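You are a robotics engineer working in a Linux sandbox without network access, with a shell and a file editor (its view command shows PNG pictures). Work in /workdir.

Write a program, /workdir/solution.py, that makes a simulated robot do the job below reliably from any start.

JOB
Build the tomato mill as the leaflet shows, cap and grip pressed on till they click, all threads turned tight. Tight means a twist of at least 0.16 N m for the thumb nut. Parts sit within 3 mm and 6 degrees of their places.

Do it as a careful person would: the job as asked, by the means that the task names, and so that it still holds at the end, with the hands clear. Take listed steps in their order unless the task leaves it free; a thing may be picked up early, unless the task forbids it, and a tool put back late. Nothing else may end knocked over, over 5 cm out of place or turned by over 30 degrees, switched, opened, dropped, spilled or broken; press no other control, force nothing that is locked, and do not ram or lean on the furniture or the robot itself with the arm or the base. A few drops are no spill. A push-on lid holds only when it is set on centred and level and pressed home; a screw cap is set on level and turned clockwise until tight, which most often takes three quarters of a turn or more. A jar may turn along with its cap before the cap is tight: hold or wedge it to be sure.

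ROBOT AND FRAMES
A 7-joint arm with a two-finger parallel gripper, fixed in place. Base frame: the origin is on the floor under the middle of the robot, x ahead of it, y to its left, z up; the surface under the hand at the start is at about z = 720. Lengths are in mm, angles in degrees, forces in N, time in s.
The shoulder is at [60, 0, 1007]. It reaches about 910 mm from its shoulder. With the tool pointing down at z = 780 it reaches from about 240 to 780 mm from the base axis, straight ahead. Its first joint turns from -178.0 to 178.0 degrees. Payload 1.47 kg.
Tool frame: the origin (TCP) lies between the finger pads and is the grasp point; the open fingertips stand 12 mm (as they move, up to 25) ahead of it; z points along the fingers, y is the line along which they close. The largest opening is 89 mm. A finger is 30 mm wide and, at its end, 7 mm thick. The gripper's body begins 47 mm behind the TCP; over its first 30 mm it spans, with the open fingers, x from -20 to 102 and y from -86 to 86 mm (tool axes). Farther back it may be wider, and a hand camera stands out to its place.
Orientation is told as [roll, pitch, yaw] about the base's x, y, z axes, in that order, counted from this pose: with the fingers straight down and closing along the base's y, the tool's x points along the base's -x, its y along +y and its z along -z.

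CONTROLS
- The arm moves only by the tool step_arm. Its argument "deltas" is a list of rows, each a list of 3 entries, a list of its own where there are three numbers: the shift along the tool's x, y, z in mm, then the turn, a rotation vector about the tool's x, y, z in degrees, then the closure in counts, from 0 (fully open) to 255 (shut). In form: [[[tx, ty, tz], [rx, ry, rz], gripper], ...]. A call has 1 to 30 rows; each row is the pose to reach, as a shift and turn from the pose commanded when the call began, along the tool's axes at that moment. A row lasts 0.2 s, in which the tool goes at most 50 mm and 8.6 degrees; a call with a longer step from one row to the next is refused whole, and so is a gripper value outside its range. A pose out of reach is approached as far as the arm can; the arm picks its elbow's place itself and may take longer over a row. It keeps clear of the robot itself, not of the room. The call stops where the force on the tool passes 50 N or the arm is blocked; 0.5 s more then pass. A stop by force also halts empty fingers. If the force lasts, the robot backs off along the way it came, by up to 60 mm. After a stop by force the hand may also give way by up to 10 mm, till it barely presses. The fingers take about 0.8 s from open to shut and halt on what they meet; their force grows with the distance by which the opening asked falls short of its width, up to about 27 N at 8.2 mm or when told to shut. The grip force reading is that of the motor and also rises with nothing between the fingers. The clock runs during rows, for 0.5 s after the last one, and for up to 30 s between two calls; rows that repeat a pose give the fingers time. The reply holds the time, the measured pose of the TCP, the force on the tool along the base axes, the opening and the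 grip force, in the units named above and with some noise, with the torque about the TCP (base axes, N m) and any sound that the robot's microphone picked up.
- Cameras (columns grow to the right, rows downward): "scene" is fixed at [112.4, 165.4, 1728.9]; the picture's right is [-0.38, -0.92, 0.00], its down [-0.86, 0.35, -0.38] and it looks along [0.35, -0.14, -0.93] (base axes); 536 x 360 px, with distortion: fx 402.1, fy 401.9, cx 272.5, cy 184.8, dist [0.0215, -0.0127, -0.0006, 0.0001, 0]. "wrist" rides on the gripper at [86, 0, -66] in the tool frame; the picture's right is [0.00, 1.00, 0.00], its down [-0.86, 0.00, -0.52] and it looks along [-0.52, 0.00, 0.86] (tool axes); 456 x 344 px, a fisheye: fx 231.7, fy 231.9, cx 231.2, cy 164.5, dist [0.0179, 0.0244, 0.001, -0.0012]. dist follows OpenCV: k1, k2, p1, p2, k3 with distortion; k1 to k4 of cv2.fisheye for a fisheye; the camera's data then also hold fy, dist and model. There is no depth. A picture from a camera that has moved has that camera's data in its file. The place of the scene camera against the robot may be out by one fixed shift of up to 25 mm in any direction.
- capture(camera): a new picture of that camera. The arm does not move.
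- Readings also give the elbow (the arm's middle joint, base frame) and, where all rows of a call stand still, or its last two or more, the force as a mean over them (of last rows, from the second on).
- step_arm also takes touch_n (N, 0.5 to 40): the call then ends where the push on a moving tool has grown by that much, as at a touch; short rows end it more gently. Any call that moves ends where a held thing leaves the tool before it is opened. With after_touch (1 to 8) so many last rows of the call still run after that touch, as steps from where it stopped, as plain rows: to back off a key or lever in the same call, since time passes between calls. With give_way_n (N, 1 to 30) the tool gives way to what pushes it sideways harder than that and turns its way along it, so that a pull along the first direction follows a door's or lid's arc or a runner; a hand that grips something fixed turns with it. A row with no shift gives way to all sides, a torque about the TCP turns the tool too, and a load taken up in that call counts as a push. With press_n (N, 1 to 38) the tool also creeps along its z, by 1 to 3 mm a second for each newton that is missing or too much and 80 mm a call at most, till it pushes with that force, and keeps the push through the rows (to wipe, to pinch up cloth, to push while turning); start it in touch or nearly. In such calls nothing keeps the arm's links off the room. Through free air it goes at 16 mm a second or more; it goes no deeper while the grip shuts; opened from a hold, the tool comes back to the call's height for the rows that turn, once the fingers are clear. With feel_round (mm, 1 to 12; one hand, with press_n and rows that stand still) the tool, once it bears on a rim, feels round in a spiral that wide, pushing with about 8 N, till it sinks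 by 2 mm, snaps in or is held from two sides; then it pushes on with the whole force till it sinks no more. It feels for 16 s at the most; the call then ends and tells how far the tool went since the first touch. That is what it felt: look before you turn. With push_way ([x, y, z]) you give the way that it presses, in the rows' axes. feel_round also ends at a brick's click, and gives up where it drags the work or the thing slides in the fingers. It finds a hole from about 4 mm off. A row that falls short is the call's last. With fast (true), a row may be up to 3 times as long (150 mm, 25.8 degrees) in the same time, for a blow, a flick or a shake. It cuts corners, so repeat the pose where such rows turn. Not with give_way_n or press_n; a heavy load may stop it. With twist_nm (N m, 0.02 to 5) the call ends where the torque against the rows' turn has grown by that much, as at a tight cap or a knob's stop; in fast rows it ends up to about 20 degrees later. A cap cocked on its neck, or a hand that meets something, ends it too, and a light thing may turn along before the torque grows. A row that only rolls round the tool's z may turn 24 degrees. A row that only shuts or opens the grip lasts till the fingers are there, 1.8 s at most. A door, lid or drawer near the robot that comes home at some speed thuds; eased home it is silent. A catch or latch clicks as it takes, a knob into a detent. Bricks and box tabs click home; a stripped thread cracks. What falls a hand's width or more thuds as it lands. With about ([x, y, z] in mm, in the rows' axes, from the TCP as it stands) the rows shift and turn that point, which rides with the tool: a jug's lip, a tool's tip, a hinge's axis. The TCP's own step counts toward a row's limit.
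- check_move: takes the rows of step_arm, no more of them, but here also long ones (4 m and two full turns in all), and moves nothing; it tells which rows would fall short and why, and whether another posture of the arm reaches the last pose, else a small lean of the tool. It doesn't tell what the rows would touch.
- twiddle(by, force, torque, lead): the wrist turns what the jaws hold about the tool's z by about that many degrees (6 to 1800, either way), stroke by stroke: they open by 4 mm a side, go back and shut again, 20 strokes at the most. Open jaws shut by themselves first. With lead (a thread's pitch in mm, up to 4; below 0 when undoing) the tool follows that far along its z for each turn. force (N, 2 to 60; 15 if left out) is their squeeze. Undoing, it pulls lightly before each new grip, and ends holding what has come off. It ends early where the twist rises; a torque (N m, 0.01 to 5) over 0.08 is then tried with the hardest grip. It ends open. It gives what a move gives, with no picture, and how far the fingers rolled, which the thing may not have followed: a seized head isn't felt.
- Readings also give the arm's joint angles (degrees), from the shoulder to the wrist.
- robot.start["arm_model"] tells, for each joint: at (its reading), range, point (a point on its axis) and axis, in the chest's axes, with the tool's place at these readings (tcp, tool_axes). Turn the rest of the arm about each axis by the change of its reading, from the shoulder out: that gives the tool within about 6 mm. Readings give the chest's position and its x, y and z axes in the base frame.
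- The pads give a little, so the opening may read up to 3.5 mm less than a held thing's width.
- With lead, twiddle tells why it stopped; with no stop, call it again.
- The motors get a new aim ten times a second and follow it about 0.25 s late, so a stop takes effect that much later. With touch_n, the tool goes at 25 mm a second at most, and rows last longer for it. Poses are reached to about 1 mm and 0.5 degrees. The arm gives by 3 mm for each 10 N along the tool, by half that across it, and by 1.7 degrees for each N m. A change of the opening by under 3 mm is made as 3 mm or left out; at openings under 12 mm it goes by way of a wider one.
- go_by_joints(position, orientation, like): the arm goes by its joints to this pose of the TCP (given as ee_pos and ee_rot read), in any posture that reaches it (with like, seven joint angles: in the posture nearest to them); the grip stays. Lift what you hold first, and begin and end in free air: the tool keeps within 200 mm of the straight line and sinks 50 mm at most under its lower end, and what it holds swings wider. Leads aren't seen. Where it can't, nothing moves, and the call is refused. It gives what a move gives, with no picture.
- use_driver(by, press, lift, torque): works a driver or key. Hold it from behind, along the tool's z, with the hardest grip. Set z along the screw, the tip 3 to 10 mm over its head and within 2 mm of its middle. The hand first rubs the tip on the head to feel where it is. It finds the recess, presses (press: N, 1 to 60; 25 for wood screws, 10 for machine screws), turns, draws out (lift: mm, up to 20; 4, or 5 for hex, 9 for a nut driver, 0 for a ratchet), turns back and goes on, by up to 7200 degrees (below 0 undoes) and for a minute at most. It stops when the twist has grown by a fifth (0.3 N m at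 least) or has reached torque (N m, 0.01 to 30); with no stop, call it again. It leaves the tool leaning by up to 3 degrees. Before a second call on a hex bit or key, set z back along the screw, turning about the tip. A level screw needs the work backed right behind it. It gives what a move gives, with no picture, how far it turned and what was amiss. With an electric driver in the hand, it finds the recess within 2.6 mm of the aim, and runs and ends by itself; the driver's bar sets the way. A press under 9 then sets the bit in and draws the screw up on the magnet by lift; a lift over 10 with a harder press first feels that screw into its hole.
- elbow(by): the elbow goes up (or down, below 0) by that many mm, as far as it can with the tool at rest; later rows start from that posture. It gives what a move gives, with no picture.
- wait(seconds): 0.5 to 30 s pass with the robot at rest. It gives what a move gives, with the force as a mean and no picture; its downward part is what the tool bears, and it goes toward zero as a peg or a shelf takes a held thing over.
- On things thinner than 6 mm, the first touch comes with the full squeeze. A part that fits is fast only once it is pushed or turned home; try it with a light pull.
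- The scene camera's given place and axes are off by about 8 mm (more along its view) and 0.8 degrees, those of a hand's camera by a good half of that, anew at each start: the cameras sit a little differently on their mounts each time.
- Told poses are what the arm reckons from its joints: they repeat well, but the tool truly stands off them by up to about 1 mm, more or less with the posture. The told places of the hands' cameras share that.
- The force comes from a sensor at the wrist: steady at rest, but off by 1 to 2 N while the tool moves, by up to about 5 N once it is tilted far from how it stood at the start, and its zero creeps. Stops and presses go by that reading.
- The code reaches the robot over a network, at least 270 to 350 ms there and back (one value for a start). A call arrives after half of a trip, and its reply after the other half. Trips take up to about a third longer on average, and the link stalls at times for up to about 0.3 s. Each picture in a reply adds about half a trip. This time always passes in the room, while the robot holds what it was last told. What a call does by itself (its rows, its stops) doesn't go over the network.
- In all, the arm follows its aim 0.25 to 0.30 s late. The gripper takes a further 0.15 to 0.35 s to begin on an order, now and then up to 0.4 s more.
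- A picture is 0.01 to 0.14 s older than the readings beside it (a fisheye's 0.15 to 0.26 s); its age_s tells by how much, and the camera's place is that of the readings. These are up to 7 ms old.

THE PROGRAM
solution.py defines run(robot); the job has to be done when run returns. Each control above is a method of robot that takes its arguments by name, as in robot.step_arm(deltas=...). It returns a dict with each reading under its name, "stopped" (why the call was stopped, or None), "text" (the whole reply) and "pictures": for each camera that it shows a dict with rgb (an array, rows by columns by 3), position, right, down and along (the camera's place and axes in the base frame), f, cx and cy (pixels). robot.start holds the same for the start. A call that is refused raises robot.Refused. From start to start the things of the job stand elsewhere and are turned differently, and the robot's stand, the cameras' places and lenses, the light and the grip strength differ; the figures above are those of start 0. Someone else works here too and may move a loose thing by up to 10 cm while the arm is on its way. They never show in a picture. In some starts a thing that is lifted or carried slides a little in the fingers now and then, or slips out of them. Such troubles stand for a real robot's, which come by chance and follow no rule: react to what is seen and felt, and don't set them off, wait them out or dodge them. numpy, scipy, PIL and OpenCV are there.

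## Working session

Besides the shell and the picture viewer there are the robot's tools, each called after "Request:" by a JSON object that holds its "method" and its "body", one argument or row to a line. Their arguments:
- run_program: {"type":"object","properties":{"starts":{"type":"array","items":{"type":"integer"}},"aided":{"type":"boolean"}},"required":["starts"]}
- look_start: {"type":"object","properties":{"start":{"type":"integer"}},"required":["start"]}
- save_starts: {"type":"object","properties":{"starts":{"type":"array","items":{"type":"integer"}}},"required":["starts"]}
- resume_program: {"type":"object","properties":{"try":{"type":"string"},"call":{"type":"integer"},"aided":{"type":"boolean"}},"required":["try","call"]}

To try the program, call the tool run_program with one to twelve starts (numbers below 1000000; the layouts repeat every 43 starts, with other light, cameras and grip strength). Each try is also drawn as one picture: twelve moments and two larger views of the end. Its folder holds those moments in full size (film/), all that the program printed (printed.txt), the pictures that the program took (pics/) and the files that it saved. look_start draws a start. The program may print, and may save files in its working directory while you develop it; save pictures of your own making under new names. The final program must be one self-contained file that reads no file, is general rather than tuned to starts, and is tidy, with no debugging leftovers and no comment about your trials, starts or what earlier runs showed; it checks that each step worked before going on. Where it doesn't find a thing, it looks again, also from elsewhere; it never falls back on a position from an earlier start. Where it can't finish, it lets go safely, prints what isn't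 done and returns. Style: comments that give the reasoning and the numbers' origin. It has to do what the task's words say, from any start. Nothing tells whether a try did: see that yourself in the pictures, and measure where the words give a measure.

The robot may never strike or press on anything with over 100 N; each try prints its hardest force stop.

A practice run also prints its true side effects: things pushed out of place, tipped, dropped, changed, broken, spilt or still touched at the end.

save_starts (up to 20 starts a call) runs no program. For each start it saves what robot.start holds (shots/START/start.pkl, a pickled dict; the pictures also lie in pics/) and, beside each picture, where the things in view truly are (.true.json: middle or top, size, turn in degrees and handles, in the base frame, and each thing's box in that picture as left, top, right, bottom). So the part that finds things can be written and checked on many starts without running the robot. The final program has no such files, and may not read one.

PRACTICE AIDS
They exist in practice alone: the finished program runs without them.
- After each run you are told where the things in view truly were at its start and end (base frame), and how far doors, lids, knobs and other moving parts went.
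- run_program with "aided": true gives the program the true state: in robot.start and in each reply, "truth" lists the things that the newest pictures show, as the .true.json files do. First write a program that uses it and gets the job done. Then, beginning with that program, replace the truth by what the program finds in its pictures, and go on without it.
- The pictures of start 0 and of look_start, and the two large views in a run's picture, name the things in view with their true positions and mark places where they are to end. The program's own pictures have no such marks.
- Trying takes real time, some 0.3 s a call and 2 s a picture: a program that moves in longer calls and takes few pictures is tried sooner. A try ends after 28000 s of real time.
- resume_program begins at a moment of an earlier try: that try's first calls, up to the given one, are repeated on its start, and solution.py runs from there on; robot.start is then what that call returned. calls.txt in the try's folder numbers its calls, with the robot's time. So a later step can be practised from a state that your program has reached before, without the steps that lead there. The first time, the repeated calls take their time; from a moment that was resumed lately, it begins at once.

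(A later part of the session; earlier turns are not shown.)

```bash
cd /workdir/runs; grep -n -i "heard\|pop\|snap" 031_start26/log.txt | cut -c1-200; echo; tail -70 031_start26/log.txt | grep -v ' go_b ' | cut -c1-200
```

```text
570:  #396 1346s step16 {'touch_n': 2} p [543.7 343.3 951.5] F [0.2 -0.5 0.6] T [0.05 0.04 0.01] w 0.0 q [36 25 -0 87 0 68 -6] STOP stopped in row 14: touch heard: snap
676:  #481 1558s step1  p [530.8 412.6 921.2] F [-0.2 -1.5 0.1] T [0.07 0.09 0.12] w 48.1 q [68 57 -4 71 -76 102 39]  heard: snap

  #455 1485s step3  p [496.2 386.0 961.1] F [0.1 -0.9 -0.3] T [0.10 0.02 0.00] w 22.0 q [41 22 2 90 -4 68 -3]  
  #456 1490s step18 {'touch_n': 2.5, 'give_way_n': 1.5} p [497.1 384.6 949.0] F [0.5 -1.1 -0.2] T [0.12 0.02 0.01] w 22.0 q [41 22 2 91 -4 66 -3]  
  #457 1494s step18 {'touch_n': 2.5, 'give_way_n': 1.5} p [497.5 384.8 935.2] F [0.3 -0.8 -0.1] T [0.09 0.02 0.02] w 22.0 q [41 23 2 93 -4 64 -3]  
tap grip True left [-0.2 -0.1 2.5] (0.0s)
  #458 1496s step1  p [497.5 384.7 935.2] F [0.4 -0.8 -0.3] T [0.10 0.06 0.01] w 30.8 q [41 23 2 93 -4 64 -3]  
  #459 1497s step4  p [496.6 385.3 954.9] F [0.0 -0.9 -0.2] T [0.10 0.00 0.00] w 30.8 q [41 22 2 91 -4 67 -3]  
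  #460 1498s step1  p [494.9 386.8 983.7] F [0.2 -0.5 -0.3] T [0.04 0.04 0.01] w 30.8 q [41 21 2 87 -4 72 -3]  
  #461 1500s step1  p [495.5 387.0 985.0] F [0.2 -0.9 -0.3] T [0.11 0.03 0.01] w 88.7 q [41 21 2 86 -4 72 -3]  
  #463 picture 112
  #465 picture 113
see_mill d [-0.26 0.15 0.02] sc 0.73 stand [542.5 341.5 807.7] tilt 0.0 yaw 137.8 err [0.5 -0.5 -0.3] true tilt 0 yaw -42 (1.1s)
see_guide sc 0.50 crank [521.1 362.7 911.3] tilt 2.8 yaw 137.6 err [0.1 -0.3 0.3] true tilt 4 yaw 138 (0.1s)
inspect True off [0.1 -0.6 2.0] sc 0.63 grip [498.0 383.4 923.2] tilt 2.8 yaw -132.4 err [0.0 0.4 1.2] true tilt 4 yaw -38 (1.7s)
  #466 1514s step1  p [498.3 383.9 993.2] F [0.2 -0.8 -0.3] T [0.10 0.03 0.00] w 37.3 q [41 21 0 85 -0 74 60]  
  #468 1518s step1  p [496.6 384.7 967.2] F [0.0 -0.6 -0.2] T [0.07 0.00 0.00] w 37.3 q [41 22 2 89 -4 69 -4]  
  #469 1522s step12 {'touch_n': 5} p [497.7 383.9 936.4] F [0.1 -0.7 0.0] T [0.09 0.00 0.01] w 37.3 q [41 23 2 92 -4 65 -4]  
  #470 1523s step1  p [497.7 383.9 936.9] F [0.2 -0.8 0.3] T [0.09 0.02 0.01] w 22.0 q [41 23 2 92 -4 65 -4]  
  #471 1530s step30 {'touch_n': 10} p [542.7 403.8 937.3] F [-0.3 -0.6 0.3] T [0.06 0.01 -0.01] w 22.0 q [44 35 -5 72 1 74 39]  
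  #472 1532s step1  p [542.6 404.1 936.1] F [0.0 -0.8 -0.2] T [0.09 -0.02 -0.01] w 30.8 q [44 35 -5 73 1 74 39]  
  #473 1534s step5  p [542.8 405.1 956.6] F [-0.1 -0.7 0.0] T [0.09 -0.03 0.00] w 30.8 q [44 35 -5 69 1 77 39]  
  #474 1535s step1  p [542.5 406.6 987.2] F [0.0 -0.6 -0.1] T [0.08 0.00 0.00] w 30.8 q [44 36 -5 64 1 82 39]  
swing -45.0 (1.1s)
  #475 1537s step1  p [542.4 406.5 986.8] F [0.2 -0.5 -0.2] T [0.06 0.02 -0.01] w 64.1 q [44 36 -5 64 1 82 39]  
  #476 1540s step3  p [542.4 406.5 1080.7] F [0.0 -0.7 -0.2] T [0.09 0.00 -0.01] w 64.1 q [42 48 -4 26 1 107 39]  
  #479 1547s step4  p [493.7 446.5 921.1] F [0.1 -1.6 0.2] T [0.01 0.03 0.17] w 64.1 q [71 61 -3 64 -75 107 37]  
  #480 1552s step20 {'touch_n': 4} p [530.1 412.0 920.7] F [0.3 -1.8 0.5] T [0.02 0.07 0.18] w 64.1 q [68 57 -4 71 -76 102 40]  
  #481 1558s step1  p [530.8 412.6 921.2] F [-0.2 -1.5 0.1] T [0.07 0.09 0.12] w 48.1 q [68 57 -4 71 -76 102 39]  heard: snap
  #482 1560s wait {'seconds': 1} p [530.8 412.7 921.2] F [0.0 -1.5 0.1] T [0.07 0.10 0.11] w 48.1 q [68 57 -4 71 -76 102 39]  
  #483 1562s step1  p [530.9 412.6 921.2] F [0.3 -1.4 0.4] T [0.02 0.05 0.13] w 64.1 q [68 57 -4 71 -76 102 39]  
  #484 1564s step10  p [493.2 446.3 920.8] F [0.3 -1.6 0.2] T [0.00 0.04 0.15] w 64.1 q [72 61 -3 64 -74 106 37]  
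  #485 1566s step3  p [493.3 446.2 1020.4] F [0.1 -1.6 0.5] T [0.03 0.07 0.19] w 64.1 q [73 51 -5 66 -76 108 29]  
pinch True (4.6s)
  #486 1568s step1  p [493.3 446.2 1020.8] F [0.1 -1.5 0.4] T [0.03 0.06 0.15] w 88.7 q [73 52 -5 66 -76 108 29]  
  #487 1570s step2  p [493.5 446.0 1079.9] F [0.1 -1.7 0.1] T [0.02 0.04 0.18] w 88.7 q [73 47 -6 65 -78 108 23]  
  #490 1577s step3  p [539.9 404.5 995.7] F [0.1 -0.6 0.8] T [0.08 0.02 -0.01] w 88.7 q [40 32 0 68 0 80 60]  
  #491 picture 114
  #493 picture 115
see_mill d [-0.05 0.01 0.08] sc 0.56 stand [542.4 341.6 807.8] tilt 0.0 yaw 137.8 err [0.4 -0.4 -0.2] true tilt 0 yaw -42 (3.3s)
see_guide sc 0.49 crank [540.3 372.4 911.9] tilt 1.9 yaw 93.1 err [-0.7 -0.6 0.9] true tilt 4 yaw 93 (0.1s)
inspect True off [0.2 0.3 1.2] sc 0.60 grip [538.8 404.0 923.5] tilt 1.9 yaw -176.9 err [-0.2 1.0 2.5] true tilt 4 yaw -80 (5.0s)
do === grip call 493 mark 14 t 1581 (42.5s)
  #494 1588s step1  p [539.6 403.9 993.0] F [0.1 -1.0 -0.1] T [0.14 0.01 0.00] w 36.7 q [38 32 3 69 -1 79 -59]  
  #496 1591s step1  p [538.0 406.0 966.6] F [-0.3 -0.8 -0.1] T [0.10 -0.04 0.00] w 36.7 q [40 33 1 71 -2 77 -7]  
  #497 1595s step12 {'touch_n': 5} p [538.5 405.1 936.4] F [0.0 -0.9 0.0] T [0.13 0.00 0.00] w 36.7 q [40 34 1 75 -2 72 -7]  
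  #498 1596s step1  p [538.7 405.1 936.8] F [0.4 -1.5 0.2] T [0.13 0.01 0.00] w 22.0 q [40 34 1 75 -2 72 -7]  
  #499 1604s step30 {'touch_n': 10} p [495.0 382.2 937.1] F [0.0 0.0 0.5] T [0.11 0.03 0.00] w 22.0 q [34 22 9 93 -6 64 -50]  
  #500 1605s step1  p [495.2 381.9 936.9] F [0.3 -0.8 -0.2] T [0.11 0.04 0.00] w 30.8 q [34 22 9 93 -6 65 -50]  
  #501 1607s step5  p [494.0 382.7 956.7] F [-0.1 -0.9 -0.4] T [0.11 -0.01 0.00] w 31.1 q [34 21 9 91 -6 67 -50]  
  #502 1608s step1  p [493.8 383.3 986.8] F [0.1 -0.7 0.1] T [0.09 0.02 -0.01] w 31.1 q [34 20 10 87 -6 72 -51]  
swing 44.6 (1.1s)
  #503 1610s step1  p [493.4 383.0 986.7] F [0.1 -1.0 0.1] T [0.13 0.03 -0.01] w 88.4 q [34 20 10 88 -6 72 -51]  
  #505 picture 116
  #507 picture 117
see_mill d [-0.28 0.16 -0.04] sc 0.75 stand [542.2 341.7 807.8] tilt 0.0 yaw 137.8 err [0.2 -0.3 -0.2] true tilt 0 yaw -42 (1.4s)
see_guide sc 0.50 crank [519.4 361.8 911.4] tilt 2.7 yaw 139.6 err [0.4 -0.2 0.4] true tilt 4 yaw 140 (0.1s)
inspect True off [1.1 -0.3 0.4] sc 0.59 grip [496.5 381.9 921.9] tilt 2.7 yaw -85.4 err [-0.5 -0.1 0.9] true tilt 4 yaw -33 (2.1s)
finish === FINISHED call 507 t 1616 crank [519.4 361.8 911.4] tilt 2.7 yaw 139.6 err [0.4 -0.2 0.4] true tilt 4 yaw 140 | paddle [542.7 343.4 856.0] tilt 0.1 yaw 137.9 err [0.7 0.4 -0.0] true tilt 0 y
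  #508 1620s wait {'seconds': 0.5} p [497.7 383.5 994.4] F [-0.1 -1.1 -0.3] T [0.14 -0.01 0.00] w 88.7 q [41 21 0 85 -0 74 60]  
  #509 1623s step2 {'touch_n': 10} p [497.1 383.8 1039.6] F [-0.3 -0.8 -0.1] T [0.11 -0.04 -0.01] w 88.4 q [41 21 0 77 -0 82 60]  
```

```bash
cd /workdir/runs; for d in 031_*; do echo "== $d"; grep -i "heard" $d/log.txt | sed 's/\(#[0-9]*\).*heard/\1 heard/' | cut -c1-60 | tr '\n' ';'; echo; done; cat ../dev/hooks.py; cat ../dev/mk.py
```

```text
== 031_start17
  #456 heard: snap;  #509 heard: snap;
== 031_start20
  #378 heard: snap;  #470 heard: snap;
== 031_start21
  #398 heard: snap;  #469 heard: snap;
== 031_start23
  #460 heard: snap;  #539 heard: snap;
== 031_start24
  #436 heard: snap;  #520 heard: snap;
== 031_start25
  #441 heard: snap;  #501 heard: snap;
== 031_start26
  #396 heard: snap;  #481 heard: snap;
== 031_start27
  #382 heard: snap;  #457 heard: snap;
== 031_start28
  #398 heard: snap;  #451 heard: snap;
== 031_start29
  #392 heard: snap;  #469 heard: snap;
== 031_start4
  #429 heard: snap;  #483 heard: snap;
== 031_start8
  #425 heard: snap;  #482 heard: snap;
_ti=Trouble.__init__
def _tn(s,*a): _ti(s,*a); log('TROUBLE',*a)
Trouble.__init__=_tn
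def _ts(s,r,*a,**k):
    return '\n'.join('   '+sh(t) for t in s.things if t not in s.mill or t.kind=='stand')
wrapm(Worker,'take_stock',_ts)
wrapm(Worker,'locate',lambda s,r,t,*a,**k:sh(t)+(' sc '+fm([agreement(t,[v],s.things) for v in r],2) if r else ' NOT THERE'))
wrapm(Planner,'plan',lambda s,r,*a,**k:'lean %d cost %.1f tool %s open %.0f goal %s tilt %.0f'%(r.hold.lean,r.hold.cost,fm(r.hold.tool.p),r.opening,fm(r.goal.p),r.goal.tilt) if r else 'NONE')
def _ih(s,r,*a,**k):
    old=Pose(*SHOTS[-1]['before']['in_hand']); h=r.load[0]; m=h.shape.middle; v=r.load; r.load=[]; e=edge_agreement(h,[r],s.things); r.load=v
    return 'd %s rot %s sc %.2f '%(fm(s.in_hand(m)-old(m),2),fm(turn_of(s.in_hand.R@old.R.T)),e)+sh(h)
wrapm(Handler,'see_in_hand',_ih)
def _sm(s,r,v,*a,**k):
    return 'd %s sc %.2f '%(fm(s.stand.pose.p-SHOTS[-1]['before']['things'][0][1],2),max(agreement(t,v[-1:],s.things) for t in s.mill[:3]))+sh(s.stand)
wrapm(Builder,'see_mill',_sm)
wrapm(Builder,'see_guide',lambda s,r,step,v:step.on!='stand' and 'sc %.2f '%agreement(s.built(step.on),v,s.things)+sh(s.built(step.on)))
wrapm(Builder,'lower',lambda s,r,step,goal:'%s %s left %s'%(step.kind,r,fm(s.arm.pose.p-(goal@s.in_hand.inverse()).p)))
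_sk=Arm.sink
def _sink(s,h,up): _sk(s,h,up); log('   sunk to %.1f'%((s.pose.p-h.p)@up))
Arm.sink=_sink
def _in(s,r,step,t):
    V=[View(s.camera,c['rgb'],Pose(c['p'],c['R']),c['w']) for c in SHOTS[-2:]]
    return '%s off %s sc %.2f '%(r is not None,fm(t.pose.p-s.goal_near(step,t.pose).p),agreement(t,V,s.things))+sh(t)
wrapm(Builder,'inspect',_in)
wrapm(Builder,'do',lambda s,r,step:ST.setdefault('marks',[]).append(state()) or '=== %s call %d mark %d t %.0f'%(step.kind,ST['n'],len(ST['marks'])-1,ST['t']))
wrapm(Worker,'survey',lambda s,r:ST.setdefault('marks',[]).append(state()) or '=== call %d'%ST['n'])
wrapm(Builder,'finish',lambda s,r:'=== FINISHED call %d t %.0f '%(ST['n'],ST['t'])+sh(s.built('crank'))+' | '+sh(s.built('paddle'))+' | stand yaw %.1f'%s.stand.pose.yaw)
wrapm(Builder,'screw',lambda s,r:'%s q %s'%(r,fm(s.arm.q,0)))
wrapm(Builder,'pinch',lambda s,r,*a:str(r))
wrapm(Builder,'press',lambda s,r,t:t.kind+' '+str(r))
wrapm(Builder,'swing',lambda s,r,g,a:'%.1f'%a)
wrapm(Builder,'find_mill',lambda s,r:sh(s.stand))
wrapm(Handler,'set_down',lambda s,r,g:'tilt %.0f'%g.tilt)
wrapm(Builder,'tap',lambda s,r,step,goal:'%s %s left %s'%(step.kind,r,fm(s.arm.pose.p-(goal@s.in_hand.inverse()).p)))
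"""mk.py [final | RUNDIR MARK 'code']"""
import glob,sys,pickle,base64,zlib
src=''.join(open(f).read() for f in sorted(glob.glob('/workdir/dev/src/*.py')))
if sys.argv[1:]!=['final']:
    R=A=''
    if len(sys.argv)==2: A=open(sys.argv[1]).read()
    elif len(sys.argv)>2:
        d=pickle.load(open('/workdir/runs/%s/dump.pkl'%sys.argv[1],'rb')); m=sys.argv[2]
        s=d['shots'][int(m[1:])]['after'] if m[0]=='p' else d['marks'][int(m)]
        R=base64.b64encode(zlib.compress(pickle.dumps(dict(start=d['start'],state=s,marks=[k for k in d['marks'] or [] if k['n']<=s['n']])))).decode(); A=sys.argv[3]; print('resume at call',s['n'])
    src+='\nRESUME=%r\nAFTER=%r\nHOOKS=%r\n'%(R,A,open('/workdir/dev/hooks.py').read())+open('/workdir/dev/dbg.py').read()
open('/workdir/solution.py','w').write(src); compile(src,'s','exec')
```

```bash
cd /workdir/dev; cat dbg.py | head -90; cat t1.py; cat s1.py
```

```text
# ======================= development harness =======================
import pickle, time, traceback, base64, zlib
LOG=open('log.txt','w'); SHOTS=[]; ST={'n':0,'b':None,'depth':0,'t':0}
NAMES={'mill stand':'stand','catch bowl':'bowl','red hopper':'hopper','sieve disc':'sieve','mill paddle':'paddle','press weight':'weight','orange sleeve':'sleeve','bridge bar':'bar','flanged bush':'bush','mill crank':'crank','thumb nut':'nut','red cap':'cap','wooden grip':'grip'}
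np.set_printoptions(suppress=True,linewidth=200)
def log(*a): print(*a,file=LOG,flush=True)
def fm(v,n=1): return '['+' '.join('%.*f'%(n,x) for x in v)+']'
def state():
    b=ST['b']; return dict(things=[(t.kind,t.pose.p.copy(),t.pose.R.copy()) for t in b.things],mill=[b.things.index(t) for t in b.mill if t in b.things],held=b.held.kind if b.held else None,span=getattr(b,'span',0),
        in_hand=(b.in_hand.p,b.in_hand.R) if b.held else None,mount=(b.camera.mount.p,b.camera.mount.R),white=b.camera.white,counts=b.arm.counts,n=ST['n'])
class Spy:
    def __init__(s,r): s.r=r; s.start=r.start; s.Refused=r.Refused
    def __getattr__(s,name):
        def call(**kw):
            if SHOTS and 'after' not in SHOTS[-1]: SHOTS[-1]['after']=state()
            try: o=getattr(s.r,name)(**kw)
            except s.r.Refused as e: log('  REFUSED',name,e); raise
            ST['n']+=1; b=ST['b']
            if name=='capture':
                SHOTS.append(dict(rgb=o['pictures'][kw['camera']]['rgb'],p=b.arm.pose.p,R=b.arm.pose.R,w=b.arm.width,truth=o.get('truth'),before=state(),n=ST['n'])); log('  #%d picture %d'%(ST['n'],len(SHOTS)-1),*[l for l in o['text'].split('\n') if 'heard' in l]); return o
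            ST['t']=o['time_s']; opt={k:v for k,v in kw.items() if k not in('deltas','position','orientation','like','push_way')}
            txt=[l for l in o['text'].split('\n') if not l.startswith(('joints allow','stopped','mean force','time_s','ee_','wrist_force','ft_torque','grip_width','gripper_force','joint angles','elbow','chest','truth'))]
            log('  #%d %.0fs %s%s'%(ST['n'],o['time_s'],name[:4],len(kw['deltas']) if 'deltas' in kw else ''),opt or '','p',fm(o['ee_pos']),'F',fm(o['wrist_force']),'T',fm(o['ft_torque'],2),'w',o['grip_width'],'q',fm(o['joint angles'],0),'STOP '+str(o['stopped']).replace('the force on the tool changed by as much as was asked; the commanded pose now lies on the row\'s line, as far along as the tool got','touch') if o['stopped'] else '',' | '.join(txt)[:300])
            return o
        return call
def wrapm(cls,name,after):
    f=getattr(cls,name)
    def g(self,*a,**k):
        t0=time.process_time(); r=f(self,*a,**k); s=after(self,r,*a,**k)
        if s: log(name,s,'(%.1fs)'%(time.process_time()-t0))
        return r
    setattr(cls,name,g)
def tr(th):
    T=[t for s in SHOTS[-2:] for t in s['truth'] or [] if NAMES.get(t['name'])==th.kind]
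    if not T: return ''
    t=min(T[::-1],key=lambda t:norm(t['centre']-th.middle)); return ' err %s true tilt %d yaw %d'%(fm(th.middle-t['centre']),t['tilt'],t['yaw'])
def sh(th): return '%s %s tilt %.1f yaw %.1f'%(th.kind,fm(th.middle),th.pose.tilt,th.pose.yaw)+tr(th)
def dump():
    b=ST['b']; c=b.camera
    pickle.dump(dict(shots=SHOTS,lens=dict(f=c.focal[0],fy=c.focal[1],cx=c.centre[0],cy=c.centre[1],dist=c.dist),marks=ST.get('marks'),start={k:v for k,v in b.robot.start.items()}),open('dump.pkl','wb'))
exec(HOOKS)
_Builder=Builder
class Builder(_Builder):
    def __init__(s,robot): ST['b']=s; _Builder.__init__(s,robot)
_run=run
def run(robot):
    try:
        if RESUME:
            R=pickle.loads(zlib.decompress(base64.b64decode(RESUME))); spy=Spy(robot); now=robot.start; spy.start=R['start']; b=Builder(spy); s=R['state']; ST['n']=s['n']
            b.things=[Thing(k,Pose(p,M)) for k,p,M in s['things']]; b.mill=[b.things[i] for i in s['mill']]; b.stand=b.mill[0]; b.camera.mount=Pose(*s['mount']); b.camera.white=s['white']; b.arm.counts=s['counts']
            if s['held'] is not None: b.in_hand=Pose(*s['in_hand']); b.held=Thing(s['held'],Pose(now['ee_pos'])); b.span=s['span']
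            ST['marks']=R.get('marks',[]); b.arm.wait(0.5); exec(AFTER,dict(globals(),b=b))
        elif AFTER: exec(AFTER,dict(globals(),spy=Spy(robot)))
        else: _run(Spy(robot))
    except Exception: log(traceback.format_exc()); print(traceback.format_exc()[-400:])
    finally: dump()
import pickle,sys
d=pickle.load(open('../runs/%s/dump.pkl'%sys.argv[1],'rb')); n0=int(sys.argv[2])
first=True
for s in d['shots']:
    if s['n']>=n0 and s['truth']:
        T={t['name']:t for t in s['truth']}
        if first and 'red cap' in T: print(T['red cap']); first=False
        print(s['n'],' | '.join('%s %s t%s y%s'%(k.split()[1],T[k]['centre'],T[k]['tilt'],T[k]['yaw']) for k in sys.argv[3].split(',') if k in T))
"""summary of runs: s1.py 021"""
import sys,glob,re,os
for d in sorted(glob.glob('/workdir/runs/%s*'%sys.argv[1]),key=lambda s:(s[:17],int(s.split('start')[1]))):
    L=open(d+'/log.txt').read().split('\n'); out=[]; n=''
    for l in L:
        m=re.match(r'  #(\d+)',l)
        if m: n=m.group(1)
        if l.startswith(('TROUBLE','Traceback','  REFUSED','set_down','find_mill','swing')) or 'NOT THERE' in l or l.startswith(('lower','tap','press','pinch','screw','inspect')) and 'False' in l: out.append('#%s %s'%(n,l.replace('TROUBLE','T:')[:70].split(' (')[0] if not l.startswith('TROUBLE') else l[8:100]))
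        elif 'heard' in l and 'snap' not in l: out.append('#%s %s'%(n,l[l.index('heard'):][:40]))
        elif 'force on the tool passed' in l or 'blocked' in l or 'leant' in l or 'out of reach' in l: out.append('#%s FORCE'%n)
        elif l.startswith('finish'): out.append(re.sub(r'\[[^\]]*\]|tilt [\d.]+|err|  +','',l[11:]))
    out=[o.replace('a move was stopped ','').replace('; the commanded pose is no','').replace('stopped in row ','r').replace('the held thing left the tool','SLIP').replace('REFUSED go_by_joints it found no way there; nothing moved','REF')[:60] for o in out]
    print(os.path.basename(d),'; '.join(out[:40]),'||',open(d+'/printed.txt').read().strip()[-200:])
```

```bash
cd /workdir/dev; for s in 26 27 4; do python t1.py 031_start$s 385 'red cap,mill crank,wooden grip,mill paddle' | tail -12 | cut -c1-250; echo; done; for s in 23 25; do grep -n -A6 "Traceback" ../runs/031_start$s/log.txt | cut -c1-160 | head -20; grep -n "DROPPED" ../runs/031_start$s/log.txt | cut -c1-200; done
```

```text
432 cap [543.0, 343.0, 919.0] t0 y136.0 | crank [521.0, 364.0, 911.0] t4 y138.0 | grip [627.0, 78.0, 778.0] t1 y-73.0 | paddle [543.0, 343.0, 856.0] t0 y138.0
440 cap [543.0, 343.0, 919.0] t0 y136.0 | crank [521.0, 364.0, 911.0] t4 y138.0 | grip [627.0, 79.0, 749.0] t0 y-73.0 | paddle [543.0, 343.0, 856.0] t0 y138.0
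442 cap [543.0, 343.0, 919.0] t0 y136.0 | crank [521.0, 364.0, 911.0] t4 y138.0 | grip [627.0, 79.0, 749.0] t0 y-73.0 | paddle [543.0, 343.0, 856.0] t0 y138.0
445 cap [543.0, 343.0, 919.0] t0 y136.0 | crank [521.0, 364.0, 911.0] t4 y138.0 | grip [627.0, 79.0, 749.0] t0 y-73.0 | paddle [543.0, 343.0, 856.0] t0 y138.0
452 cap [543.0, 343.0, 919.0] t0 y136.0 | crank [521.0, 364.0, 911.0] t4 y138.0 | grip [499.0, 385.0, 974.0] t2 y-108.0 | paddle [543.0, 343.0, 856.0] t0 y138.0
454 cap [543.0, 343.0, 919.0] t0 y136.0 | crank [521.0, 364.0, 911.0] t4 y138.0 | grip [497.0, 385.0, 973.0] t2 y-38.0 | paddle [543.0, 343.0, 856.0] t0 y138.0
463 cap [543.0, 344.0, 919.0] t0 y137.0 | crank [521.0, 363.0, 911.0] t4 y138.0 | grip [498.0, 383.0, 922.0] t4 y-38.0 | paddle [543.0, 343.0, 856.0] t0 y138.0
465 cap [543.0, 344.0, 919.0] t0 y137.0 | crank [521.0, 363.0, 911.0] t4 y138.0 | grip [498.0, 383.0, 922.0] t4 y-38.0 | paddle [543.0, 343.0, 856.0] t0 y138.0
491 cap [543.0, 343.0, 919.0] t0 y92.0 | crank [541.0, 373.0, 911.0] t4 y93.0 | grip [539.0, 403.0, 921.0] t4 y-80.0 | paddle [542.0, 344.0, 856.0] t0 y93.0
493 cap [543.0, 343.0, 919.0] t0 y92.0 | crank [541.0, 373.0, 911.0] t4 y93.0 | grip [539.0, 403.0, 921.0] t4 y-80.0 | paddle [542.0, 344.0, 856.0] t0 y93.0
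505 cap [542.0, 344.0, 919.0] t0 y139.0 | crank [519.0, 362.0, 911.0] t4 y140.0 | grip [497.0, 382.0, 921.0] t4 y-33.0 | paddle [542.0, 343.0, 856.0] t0 y140.0
507 cap [542.0, 344.0, 919.0] t0 y139.0 | crank [519.0, 362.0, 911.0] t4 y140.0 | grip [497.0, 382.0, 921.0] t4 y-33.0 | paddle [542.0, 343.0, 856.0] t0 y140.0

408 cap [464.0, 58.0, 918.0] t0 y90.0 | crank [464.0, 28.0, 911.0] t3 y-91.0 | grip [554.0, -214.0, 777.0] t1 y163.0 | paddle [464.0, 58.0, 856.0] t0 y-91.0
417 cap [464.0, 58.0, 918.0] t0 y90.0 | crank [464.0, 28.0, 911.0] t3 y-91.0 | grip [556.0, -216.0, 749.0] t0 y163.0 | paddle [464.0, 58.0, 856.0] t0 y-91.0
419 cap [464.0, 58.0, 918.0] t0 y90.0 | crank [464.0, 28.0, 911.0] t3 y-91.0 | grip [556.0, -216.0, 749.0] t0 y163.0 | paddle [464.0, 58.0, 856.0] t0 y-91.0
422 cap [464.0, 58.0, 918.0] t0 y90.0 | crank [464.0, 28.0, 911.0] t3 y-91.0 | grip [556.0, -216.0, 749.0] t0 y163.0 | paddle [464.0, 58.0, 856.0] t0 y-91.0
428 cap [464.0, 58.0, 918.0] t0 y90.0 | crank [464.0, 28.0, 911.0] t3 y-91.0 | grip [462.0, -2.0, 973.0] t4 y114.0 | paddle [464.0, 58.0, 856.0] t0 y-91.0
430 cap [464.0, 58.0, 918.0] t0 y90.0 | crank [464.0, 28.0, 911.0] t3 y-91.0 | grip [462.0, -8.0, 972.0] t4 y-177.0 | paddle [464.0, 58.0, 856.0] t0 y-91.0
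439 cap [464.0, 58.0, 918.0] t0 y90.0 | crank [464.0, 28.0, 911.0] t3 y-91.0 | grip [463.0, -2.0, 923.0] t3 y-177.0 | paddle [464.0, 58.0, 856.0] t0 y-91.0
441 cap [464.0, 58.0, 918.0] t0 y90.0 | crank [464.0, 28.0, 911.0] t3 y-91.0 | grip [463.0, -2.0, 923.0] t3 y-177.0 | paddle [464.0, 58.0, 856.0] t0 y-91.0
467 cap [464.0, 57.0, 918.0] t0 y131.0 | crank [484.0, 36.0, 911.0] t3 y-48.0 | grip [504.0, 14.0, 922.0] t3 y-139.0 | paddle [464.0, 57.0, 856.0] t0 y-50.0
469 cap [464.0, 57.0, 918.0] t0 y131.0 | crank [484.0, 36.0, 911.0] t3 y-48.0 | grip [504.0, 14.0, 922.0] t3 y-139.0 | paddle [464.0, 57.0, 856.0] t0 y-50.0
481 cap [464.0, 58.0, 918.0] t0 y93.0 | crank [463.0, 28.0, 911.0] t3 y-91.0 | grip [463.0, -1.0, 922.0] t3 y177.0 | paddle [464.0, 58.0, 856.0] t0 y-88.0
483 cap [464.0, 58.0, 918.0] t0 y93.0 | crank [463.0, 28.0, 911.0] t3 y-91.0 | grip [463.0, -1.0, 922.0] t3 y177.0 | paddle [464.0, 58.0, 856.0] t0 y-88.0

439 cap [440.0, 49.0, 918.0] t0 y-39.0 | crank [435.0, 20.0, 911.0] t3 y-99.0 | grip [440.0, -108.0, 741.0] t88 y-58.0 | paddle [440.0, 49.0, 856.0] t0 y-99.0
441 cap [440.0, 49.0, 918.0] t0 y-39.0 | crank [435.0, 20.0, 911.0] t3 y-99.0 | grip [440.0, -108.0, 741.0] t88 y-58.0 | paddle [440.0, 49.0, 856.0] t0 y-99.0
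446 cap [440.0, 49.0, 918.0] t0 y-39.0 | crank [435.0, 20.0, 911.0] t3 y-99.0 | grip [440.0, -108.0, 741.0] t88 y-58.0 | paddle [440.0, 49.0, 856.0] t0 y-99.0
453 cap [440.0, 49.0, 918.0] t0 y-39.0 | crank [435.0, 20.0, 911.0] t3 y-99.0 | grip [429.0, -10.0, 972.0] t4 y-65.0 | paddle [440.0, 49.0, 856.0] t0 y-99.0
455 cap [440.0, 49.0, 918.0] t0 y-39.0 | crank [435.0, 20.0, 911.0] t3 y-99.0 | grip [429.0, -17.0, 971.0] t4 y5.0 | paddle [440.0, 49.0, 856.0] t0 y-99.0
457 cap [440.0, 49.0, 918.0] t0 y-39.0 | crank [435.0, 20.0, 911.0] t3 y-99.0 | grip [430.0, -13.0, 973.0] t2 y6.0 | paddle [440.0, 49.0, 856.0] t0 y-99.0
466 cap [440.0, 49.0, 918.0] t0 y-39.0 | crank [435.0, 20.0, 911.0] t3 y-99.0 | grip [431.0, -10.0, 923.0] t3 y10.0 | paddle [440.0, 49.0, 856.0] t0 y-99.0
468 cap [440.0, 49.0, 918.0] t0 y-39.0 | crank [435.0, 20.0, 911.0] t3 y-99.0 | grip [431.0, -10.0, 923.0] t3 y10.0 | paddle [440.0, 49.0, 856.0] t0 y-99.0
491 cap [440.0, 49.0, 918.0] t0 y4.0 | crank [457.0, 25.0, 911.0] t3 y-54.0 | grip [475.0, 1.0, 922.0] t3 y54.0 | paddle [440.0, 49.0, 856.0] t0 y-56.0
493 cap [440.0, 49.0, 918.0] t0 y4.0 | crank [457.0, 25.0, 911.0] t3 y-54.0 | grip [475.0, 1.0, 922.0] t3 y54.0 | paddle [440.0, 49.0, 856.0] t0 y-56.0
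505 cap [440.0, 49.0, 918.0] t0 y-31.0 | crank [437.0, 20.0, 911.0] t3 y-94.0 | grip [435.0, -10.0, 922.0] t3 y13.0 | paddle [440.0, 49.0, 856.0] t0 y-92.0
507 cap [440.0, 49.0, 918.0] t0 y-31.0 | crank [437.0, 20.0, 911.0] t3 y-94.0 | grip [435.0, -10.0, 922.0] t3 y13.0 | paddle [440.0, 49.0, 856.0] t0 y-92.0

76:Traceback (most recent call last):
77-  File "<string>", line 13, in <module>
78-  File "solution.py", line 1379, in take
79-    self.grasp(thing, self.resting(thing) @ planned.inverse() @ plan.pick, plan)
80-    ~~~~~~~~~~^^^^^^^^^^^^^^^^^^^^^^^^^^^^^^^^^^^^^^^^^^^^^^^^^^^^^^^^^^^^^^^^^^
81-  File "solution.py", line 1396, in grasp
82-    raise Trouble(f'the fingers did not close on the {thing.kind}')
57:=== DROPPED hopper 80 10 35
72:Traceback (most recent call last):
73-  File "<string>", line 13, in <module>
74-  File "solution.py", line 1370, in take
75-    arm.jaws(plan.opening)
76-             ^^^^^^^^^^^^
77-AttributeError: 'NoneType' object has no attribute 'opening'
78-
59:=== DROPPED hopper 80 10 37
```

View /workdir/runs/031_start26/film.png

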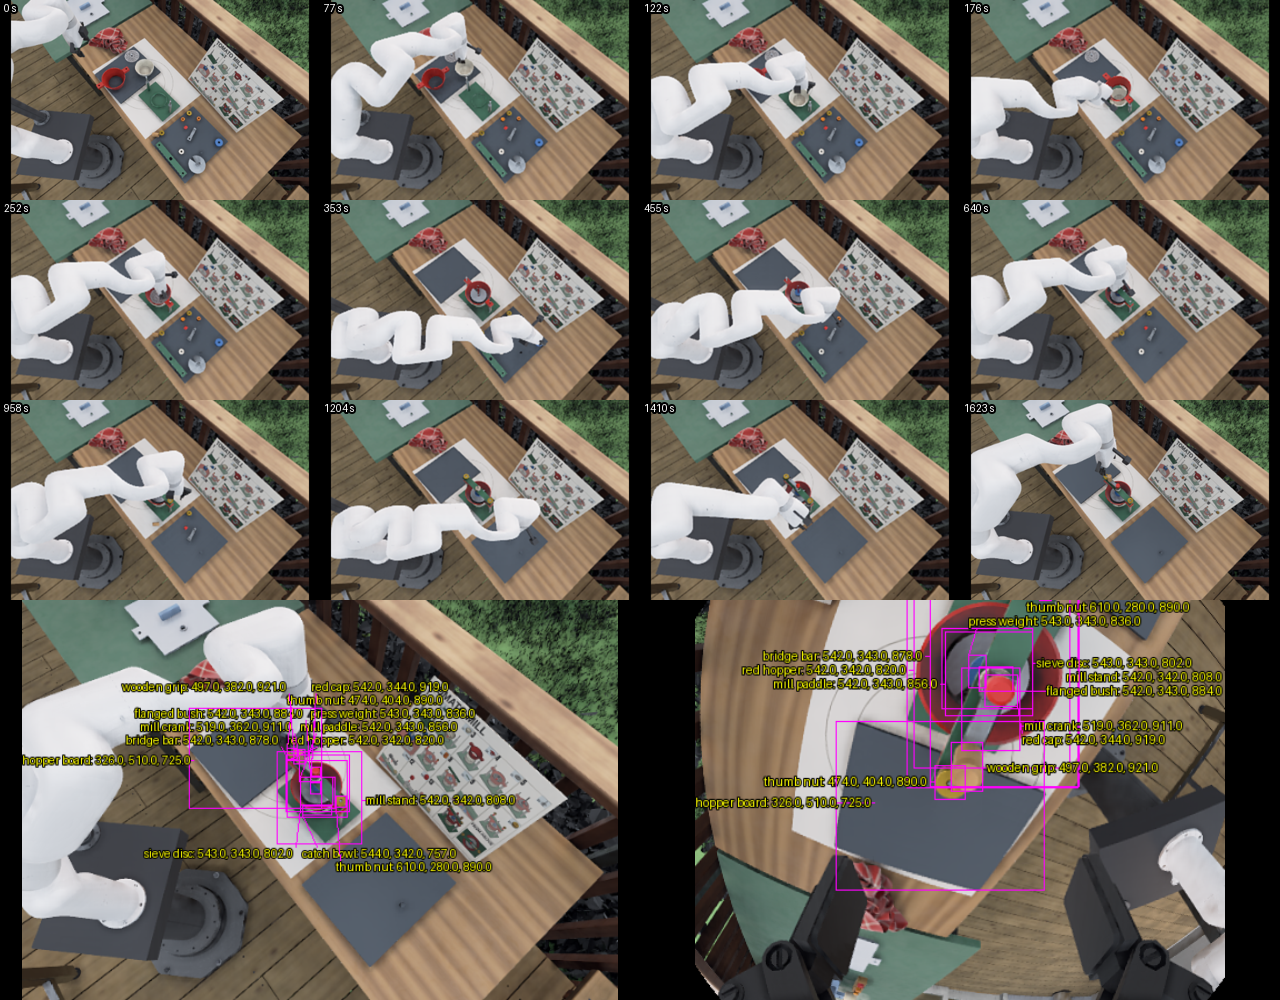

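```bash
cd /workdir/runs; for d in 031_*; do echo "== $d"; grep -B7 "^press cap" $d/log.txt | grep -v go_b | cut -c1-175 | sed 's/T \[.*\] w/w/; s/ q \[[^]]*\]//' | tail -6; done
```

```text
== 031_start17
  #453 1408s step1  p [450.1 -54.9 984.1] F [0.1 -0.3 0.7] w 0.0  
  #455 1414s step16 {'touch_n': 2} p [449.8 -55.0 951.6] F [-0.1 -0.5 1.4] w 0.0 STOP stopped in row 15: touch 
  #456 1416s step8 {'press_n': 10} p [450.4 -55.2 950.3] F [-1.6 -0.5 9.2] w 0.0  heard: snap
  #457 1419s step10 {'press_n': 1.5} p [450.3 -55.0 950.4] F [-0.3 -0.6 3.0] w 0.0  
  #458 1422s step7  p [449.0 -54.6 981.6] F [-0.3 -0.6 0.4] w 0.0  
press cap True (0.9s)
== 031_start20
  #375 1219s step1  p [330.5 395.0 984.4] F [0.0 0.8 0.8] w 0.0  
  #377 1226s step16 {'touch_n': 2} p [330.4 394.9 951.4] F [0.0 0.5 1.3] w 0.0 STOP stopped in row 16: touch 
  #378 1228s step8 {'press_n': 10} p [331.0 395.7 950.2] F [-1.0 -0.1 9.7] w 0.0  heard: snap
  #379 1231s step10 {'press_n': 1.5} p [330.0 394.7 950.2] F [0.0 0.5 2.6] w 0.0  
  #380 1233s step7  p [329.9 394.3 981.5] F [0.3 1.3 0.6] w 0.0  
press cap True (1.4s)
== 031_start21
  #395 1248s step1  p [479.7 -47.9 984.5] F [-0.4 0.5 -0.1] w 0.0  
  #397 1254s step16 {'touch_n': 2} p [478.5 -48.3 952.1] F [-0.4 0.4 0.3] w 0.0 STOP stopped in row 14: touch 
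  #398 1257s step8 {'press_n': 10} p [479.8 -48.2 950.7] F [-3.8 0.1 10.1] w 0.0  heard: snap
  #399 1260s step10 {'press_n': 1.5} p [479.4 -48.2 950.8] F [-0.3 0.4 0.4] w 0.0  
  #400 1262s step7  p [478.1 -47.7 981.6] F [-0.3 0.3 -0.1] w 0.0  
press cap True (1.4s)
== 031_start23
  #457 1451s step1  p [486.5 1.0 983.8] F [0.3 0.0 -0.2] w 0.0  
  #459 1457s step16 {'touch_n': 2} p [486.2 0.4 951.1] F [0.1 0.0 0.4] w 0.0 STOP stopped in row 16: touch 
  #460 1459s step8 {'press_n': 10} p [487.1 0.3 949.9] F [-3.0 0.1 9.9] w 0.0  heard: snap
  #461 1462s step10 {'press_n': 1.5} p [485.6 0.4 949.7] F [0.5 0.2 0.6] w 0.0  
  #462 1464s step7  p [486.1 0.4 981.2] F [0.4 0.1 -0.3] w 0.0  
press cap True (0.8s)
== 031_start24
  #433 1366s step1  p [336.6 451.2 984.8] F [-0.9 1.0 0.4] w 0.0  
  #435 1372s step16 {'touch_n': 2} p [336.6 450.7 951.5] F [-1.1 1.2 0.9] w 0.0 STOP stopped in row 14: touch 
  #436 1374s step8 {'press_n': 10} p [337.7 451.6 950.3] F [-2.1 -0.9 9.5] w 0.0  heard: snap
  #437 1377s step10 {'press_n': 1.5} p [336.8 450.9 950.2] F [-1.3 1.0 0.9] w 0.0  
  #438 1380s step7  p [336.6 450.4 981.0] F [-1.1 1.1 0.4] w 0.0  
press cap True (0.9s)
== 031_start25
  #438 1457s step1  p [383.5 448.4 983.4] F [0.8 0.0 -0.8] w 0.0  
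  #440 1463s step16 {'touch_n': 2} p [383.8 448.4 951.4] F [0.9 0.0 -0.3] w 0.0 STOP stopped in row 15: touch 
  #441 1466s step8 {'press_n': 10} p [383.7 449.2 950.1] F [-2.3 -3.1 10.6] w 0.0  heard: snap
  #442 1469s step10 {'press_n': 1.5} p [383.5 449.0 950.2] F [0.3 -0.6 1.6] w 0.0  
  #443 1471s step7  p [383.6 448.3 980.3] F [0.8 0.0 -0.9] w 0.0  
press cap True (0.8s)
== 031_start26
  #394 1339s step1  p [543.4 343.0 983.4] F [0.2 -0.5 -0.1] w 0.0  
  #396 1346s step16 {'touch_n': 2} p [543.7 343.3 951.5] F [0.2 -0.5 0.6] w 0.0 STOP stopped in row 14: touch heard: snap
  #397 1348s step8 {'press_n': 10} p [544.0 343.3 951.4] F [-0.9 -1.0 9.2] w 0.0  
  #398 1351s step10 {'press_n': 1.5} p [543.7 343.3 951.5] F [0.3 -0.3 0.4] w 0.0  
  #399 1353s step7  p [543.0 342.9 981.5] F [0.1 -0.4 -0.2] w 0.0  
press cap True (1.5s)
== 031_start27
  #379 1242s step1  p [465.5 57.9 984.5] F [0.1 -0.2 0.4] w 0.0  
  #381 1248s step16 {'touch_n': 2} p [463.9 57.5 951.5] F [0.4 -0.2 0.9] w 0.0 STOP stopped in row 15: touch 
  #382 1251s step8 {'press_n': 10} p [465.6 57.7 950.0] F [-1.3 -0.6 9.9] w 0.0  heard: snap
  #383 1254s step10 {'press_n': 1.5} p [464.4 57.5 950.3] F [0.0 0.2 2.4] w 0.0  
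  #384 1256s step7  p [463.2 57.2 980.7] F [0.1 -0.2 -0.2] w 0.0  
press cap True (1.3s)
== 031_start28
  #396 1284s step16 {'touch_n': 2} p [399.7 484.0 951.6] F [0.1 0.6 1.6] w 0.0 STOP stopped in row 15: touch 
  #397 1286s step8 {'press_n': 10} p [400.2 484.5 951.2] F [-0.7 -0.2 9.9] w 0.0  
  #398 1289s step8 {'press_n': 14} p [400.3 484.2 950.2] F [-1.8 -1.5 13.9] w 0.0  heard: snap
  #399 1292s step10 {'press_n': 1.5} p [399.8 483.8 950.3] F [0.1 0.6 1.2] w 0.0  
  #400 1294s step7  p [399.5 483.4 982.3] F [0.2 0.6 1.0] w 0.0  
press cap True (1.4s)
== 031_start29
  #389 1279s step1  p [452.5 16.5 983.0] F [0.7 0.2 0.1] w 0.0  
  #391 1285s step16 {'touch_n': 2} p [453.4 16.4 952.2] F [0.6 0.4 0.7] w 0.0 STOP stopped in row 15: touch 
  #392 1288s step8 {'press_n': 10} p [454.4 16.8 950.8] F [-0.3 0.2 9.9] w 0.0  heard: snap
  #393 1290s step10 {'press_n': 1.5} p [453.1 16.7 951.0] F [1.1 0.3 0.7] w 0.0  
  #394 1293s step7  p [452.7 16.1 982.1] F [0.8 0.4 -0.1] w 0.0  
press cap True (1.3s)
== 031_start4
  #426 1410s step1  p [439.6 49.0 983.5] F [0.6 0.1 -0.1] w 0.0  
  #428 1416s step16 {'touch_n': 2} p [440.8 49.2 951.2] F [0.3 -0.1 0.6] w 0.0 STOP stopped in row 16: touch 
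  #429 1418s step8 {'press_n': 10} p [441.1 49.4 950.1] F [-1.4 -0.3 8.6] w 0.0  heard: snap
  #430 1422s step10 {'press_n': 1.5} p [440.6 49.6 950.1] F [0.5 -0.4 0.5] w 0.0  
  #431 1424s step7  p [440.2 49.6 982.2] F [0.5 -0.2 -0.4] w 0.0  
press cap True (0.9s)
== 031_start8
  #422 1337s step1  p [270.1 414.6 983.6] F [0.4 0.0 -1.1] w 0.0  
  #424 1343s step16 {'touch_n': 2} p [270.7 415.4 951.4] F [0.4 0.1 -0.4] w 0.0 STOP stopped in row 15: touch 
  #425 1345s step8 {'press_n': 10} p [270.9 415.7 950.1] F [-1.1 -1.5 9.2] w 0.0  heard: snap
  #426 1348s step10 {'press_n': 1.5} p [270.8 415.6 950.2] F [-0.2 -0.6 1.5] w 0.0  
  #427 1350s step7  p [270.1 414.1 980.7] F [0.4 -0.4 -0.9] w 0.0  
press cap True (1.5s)
```

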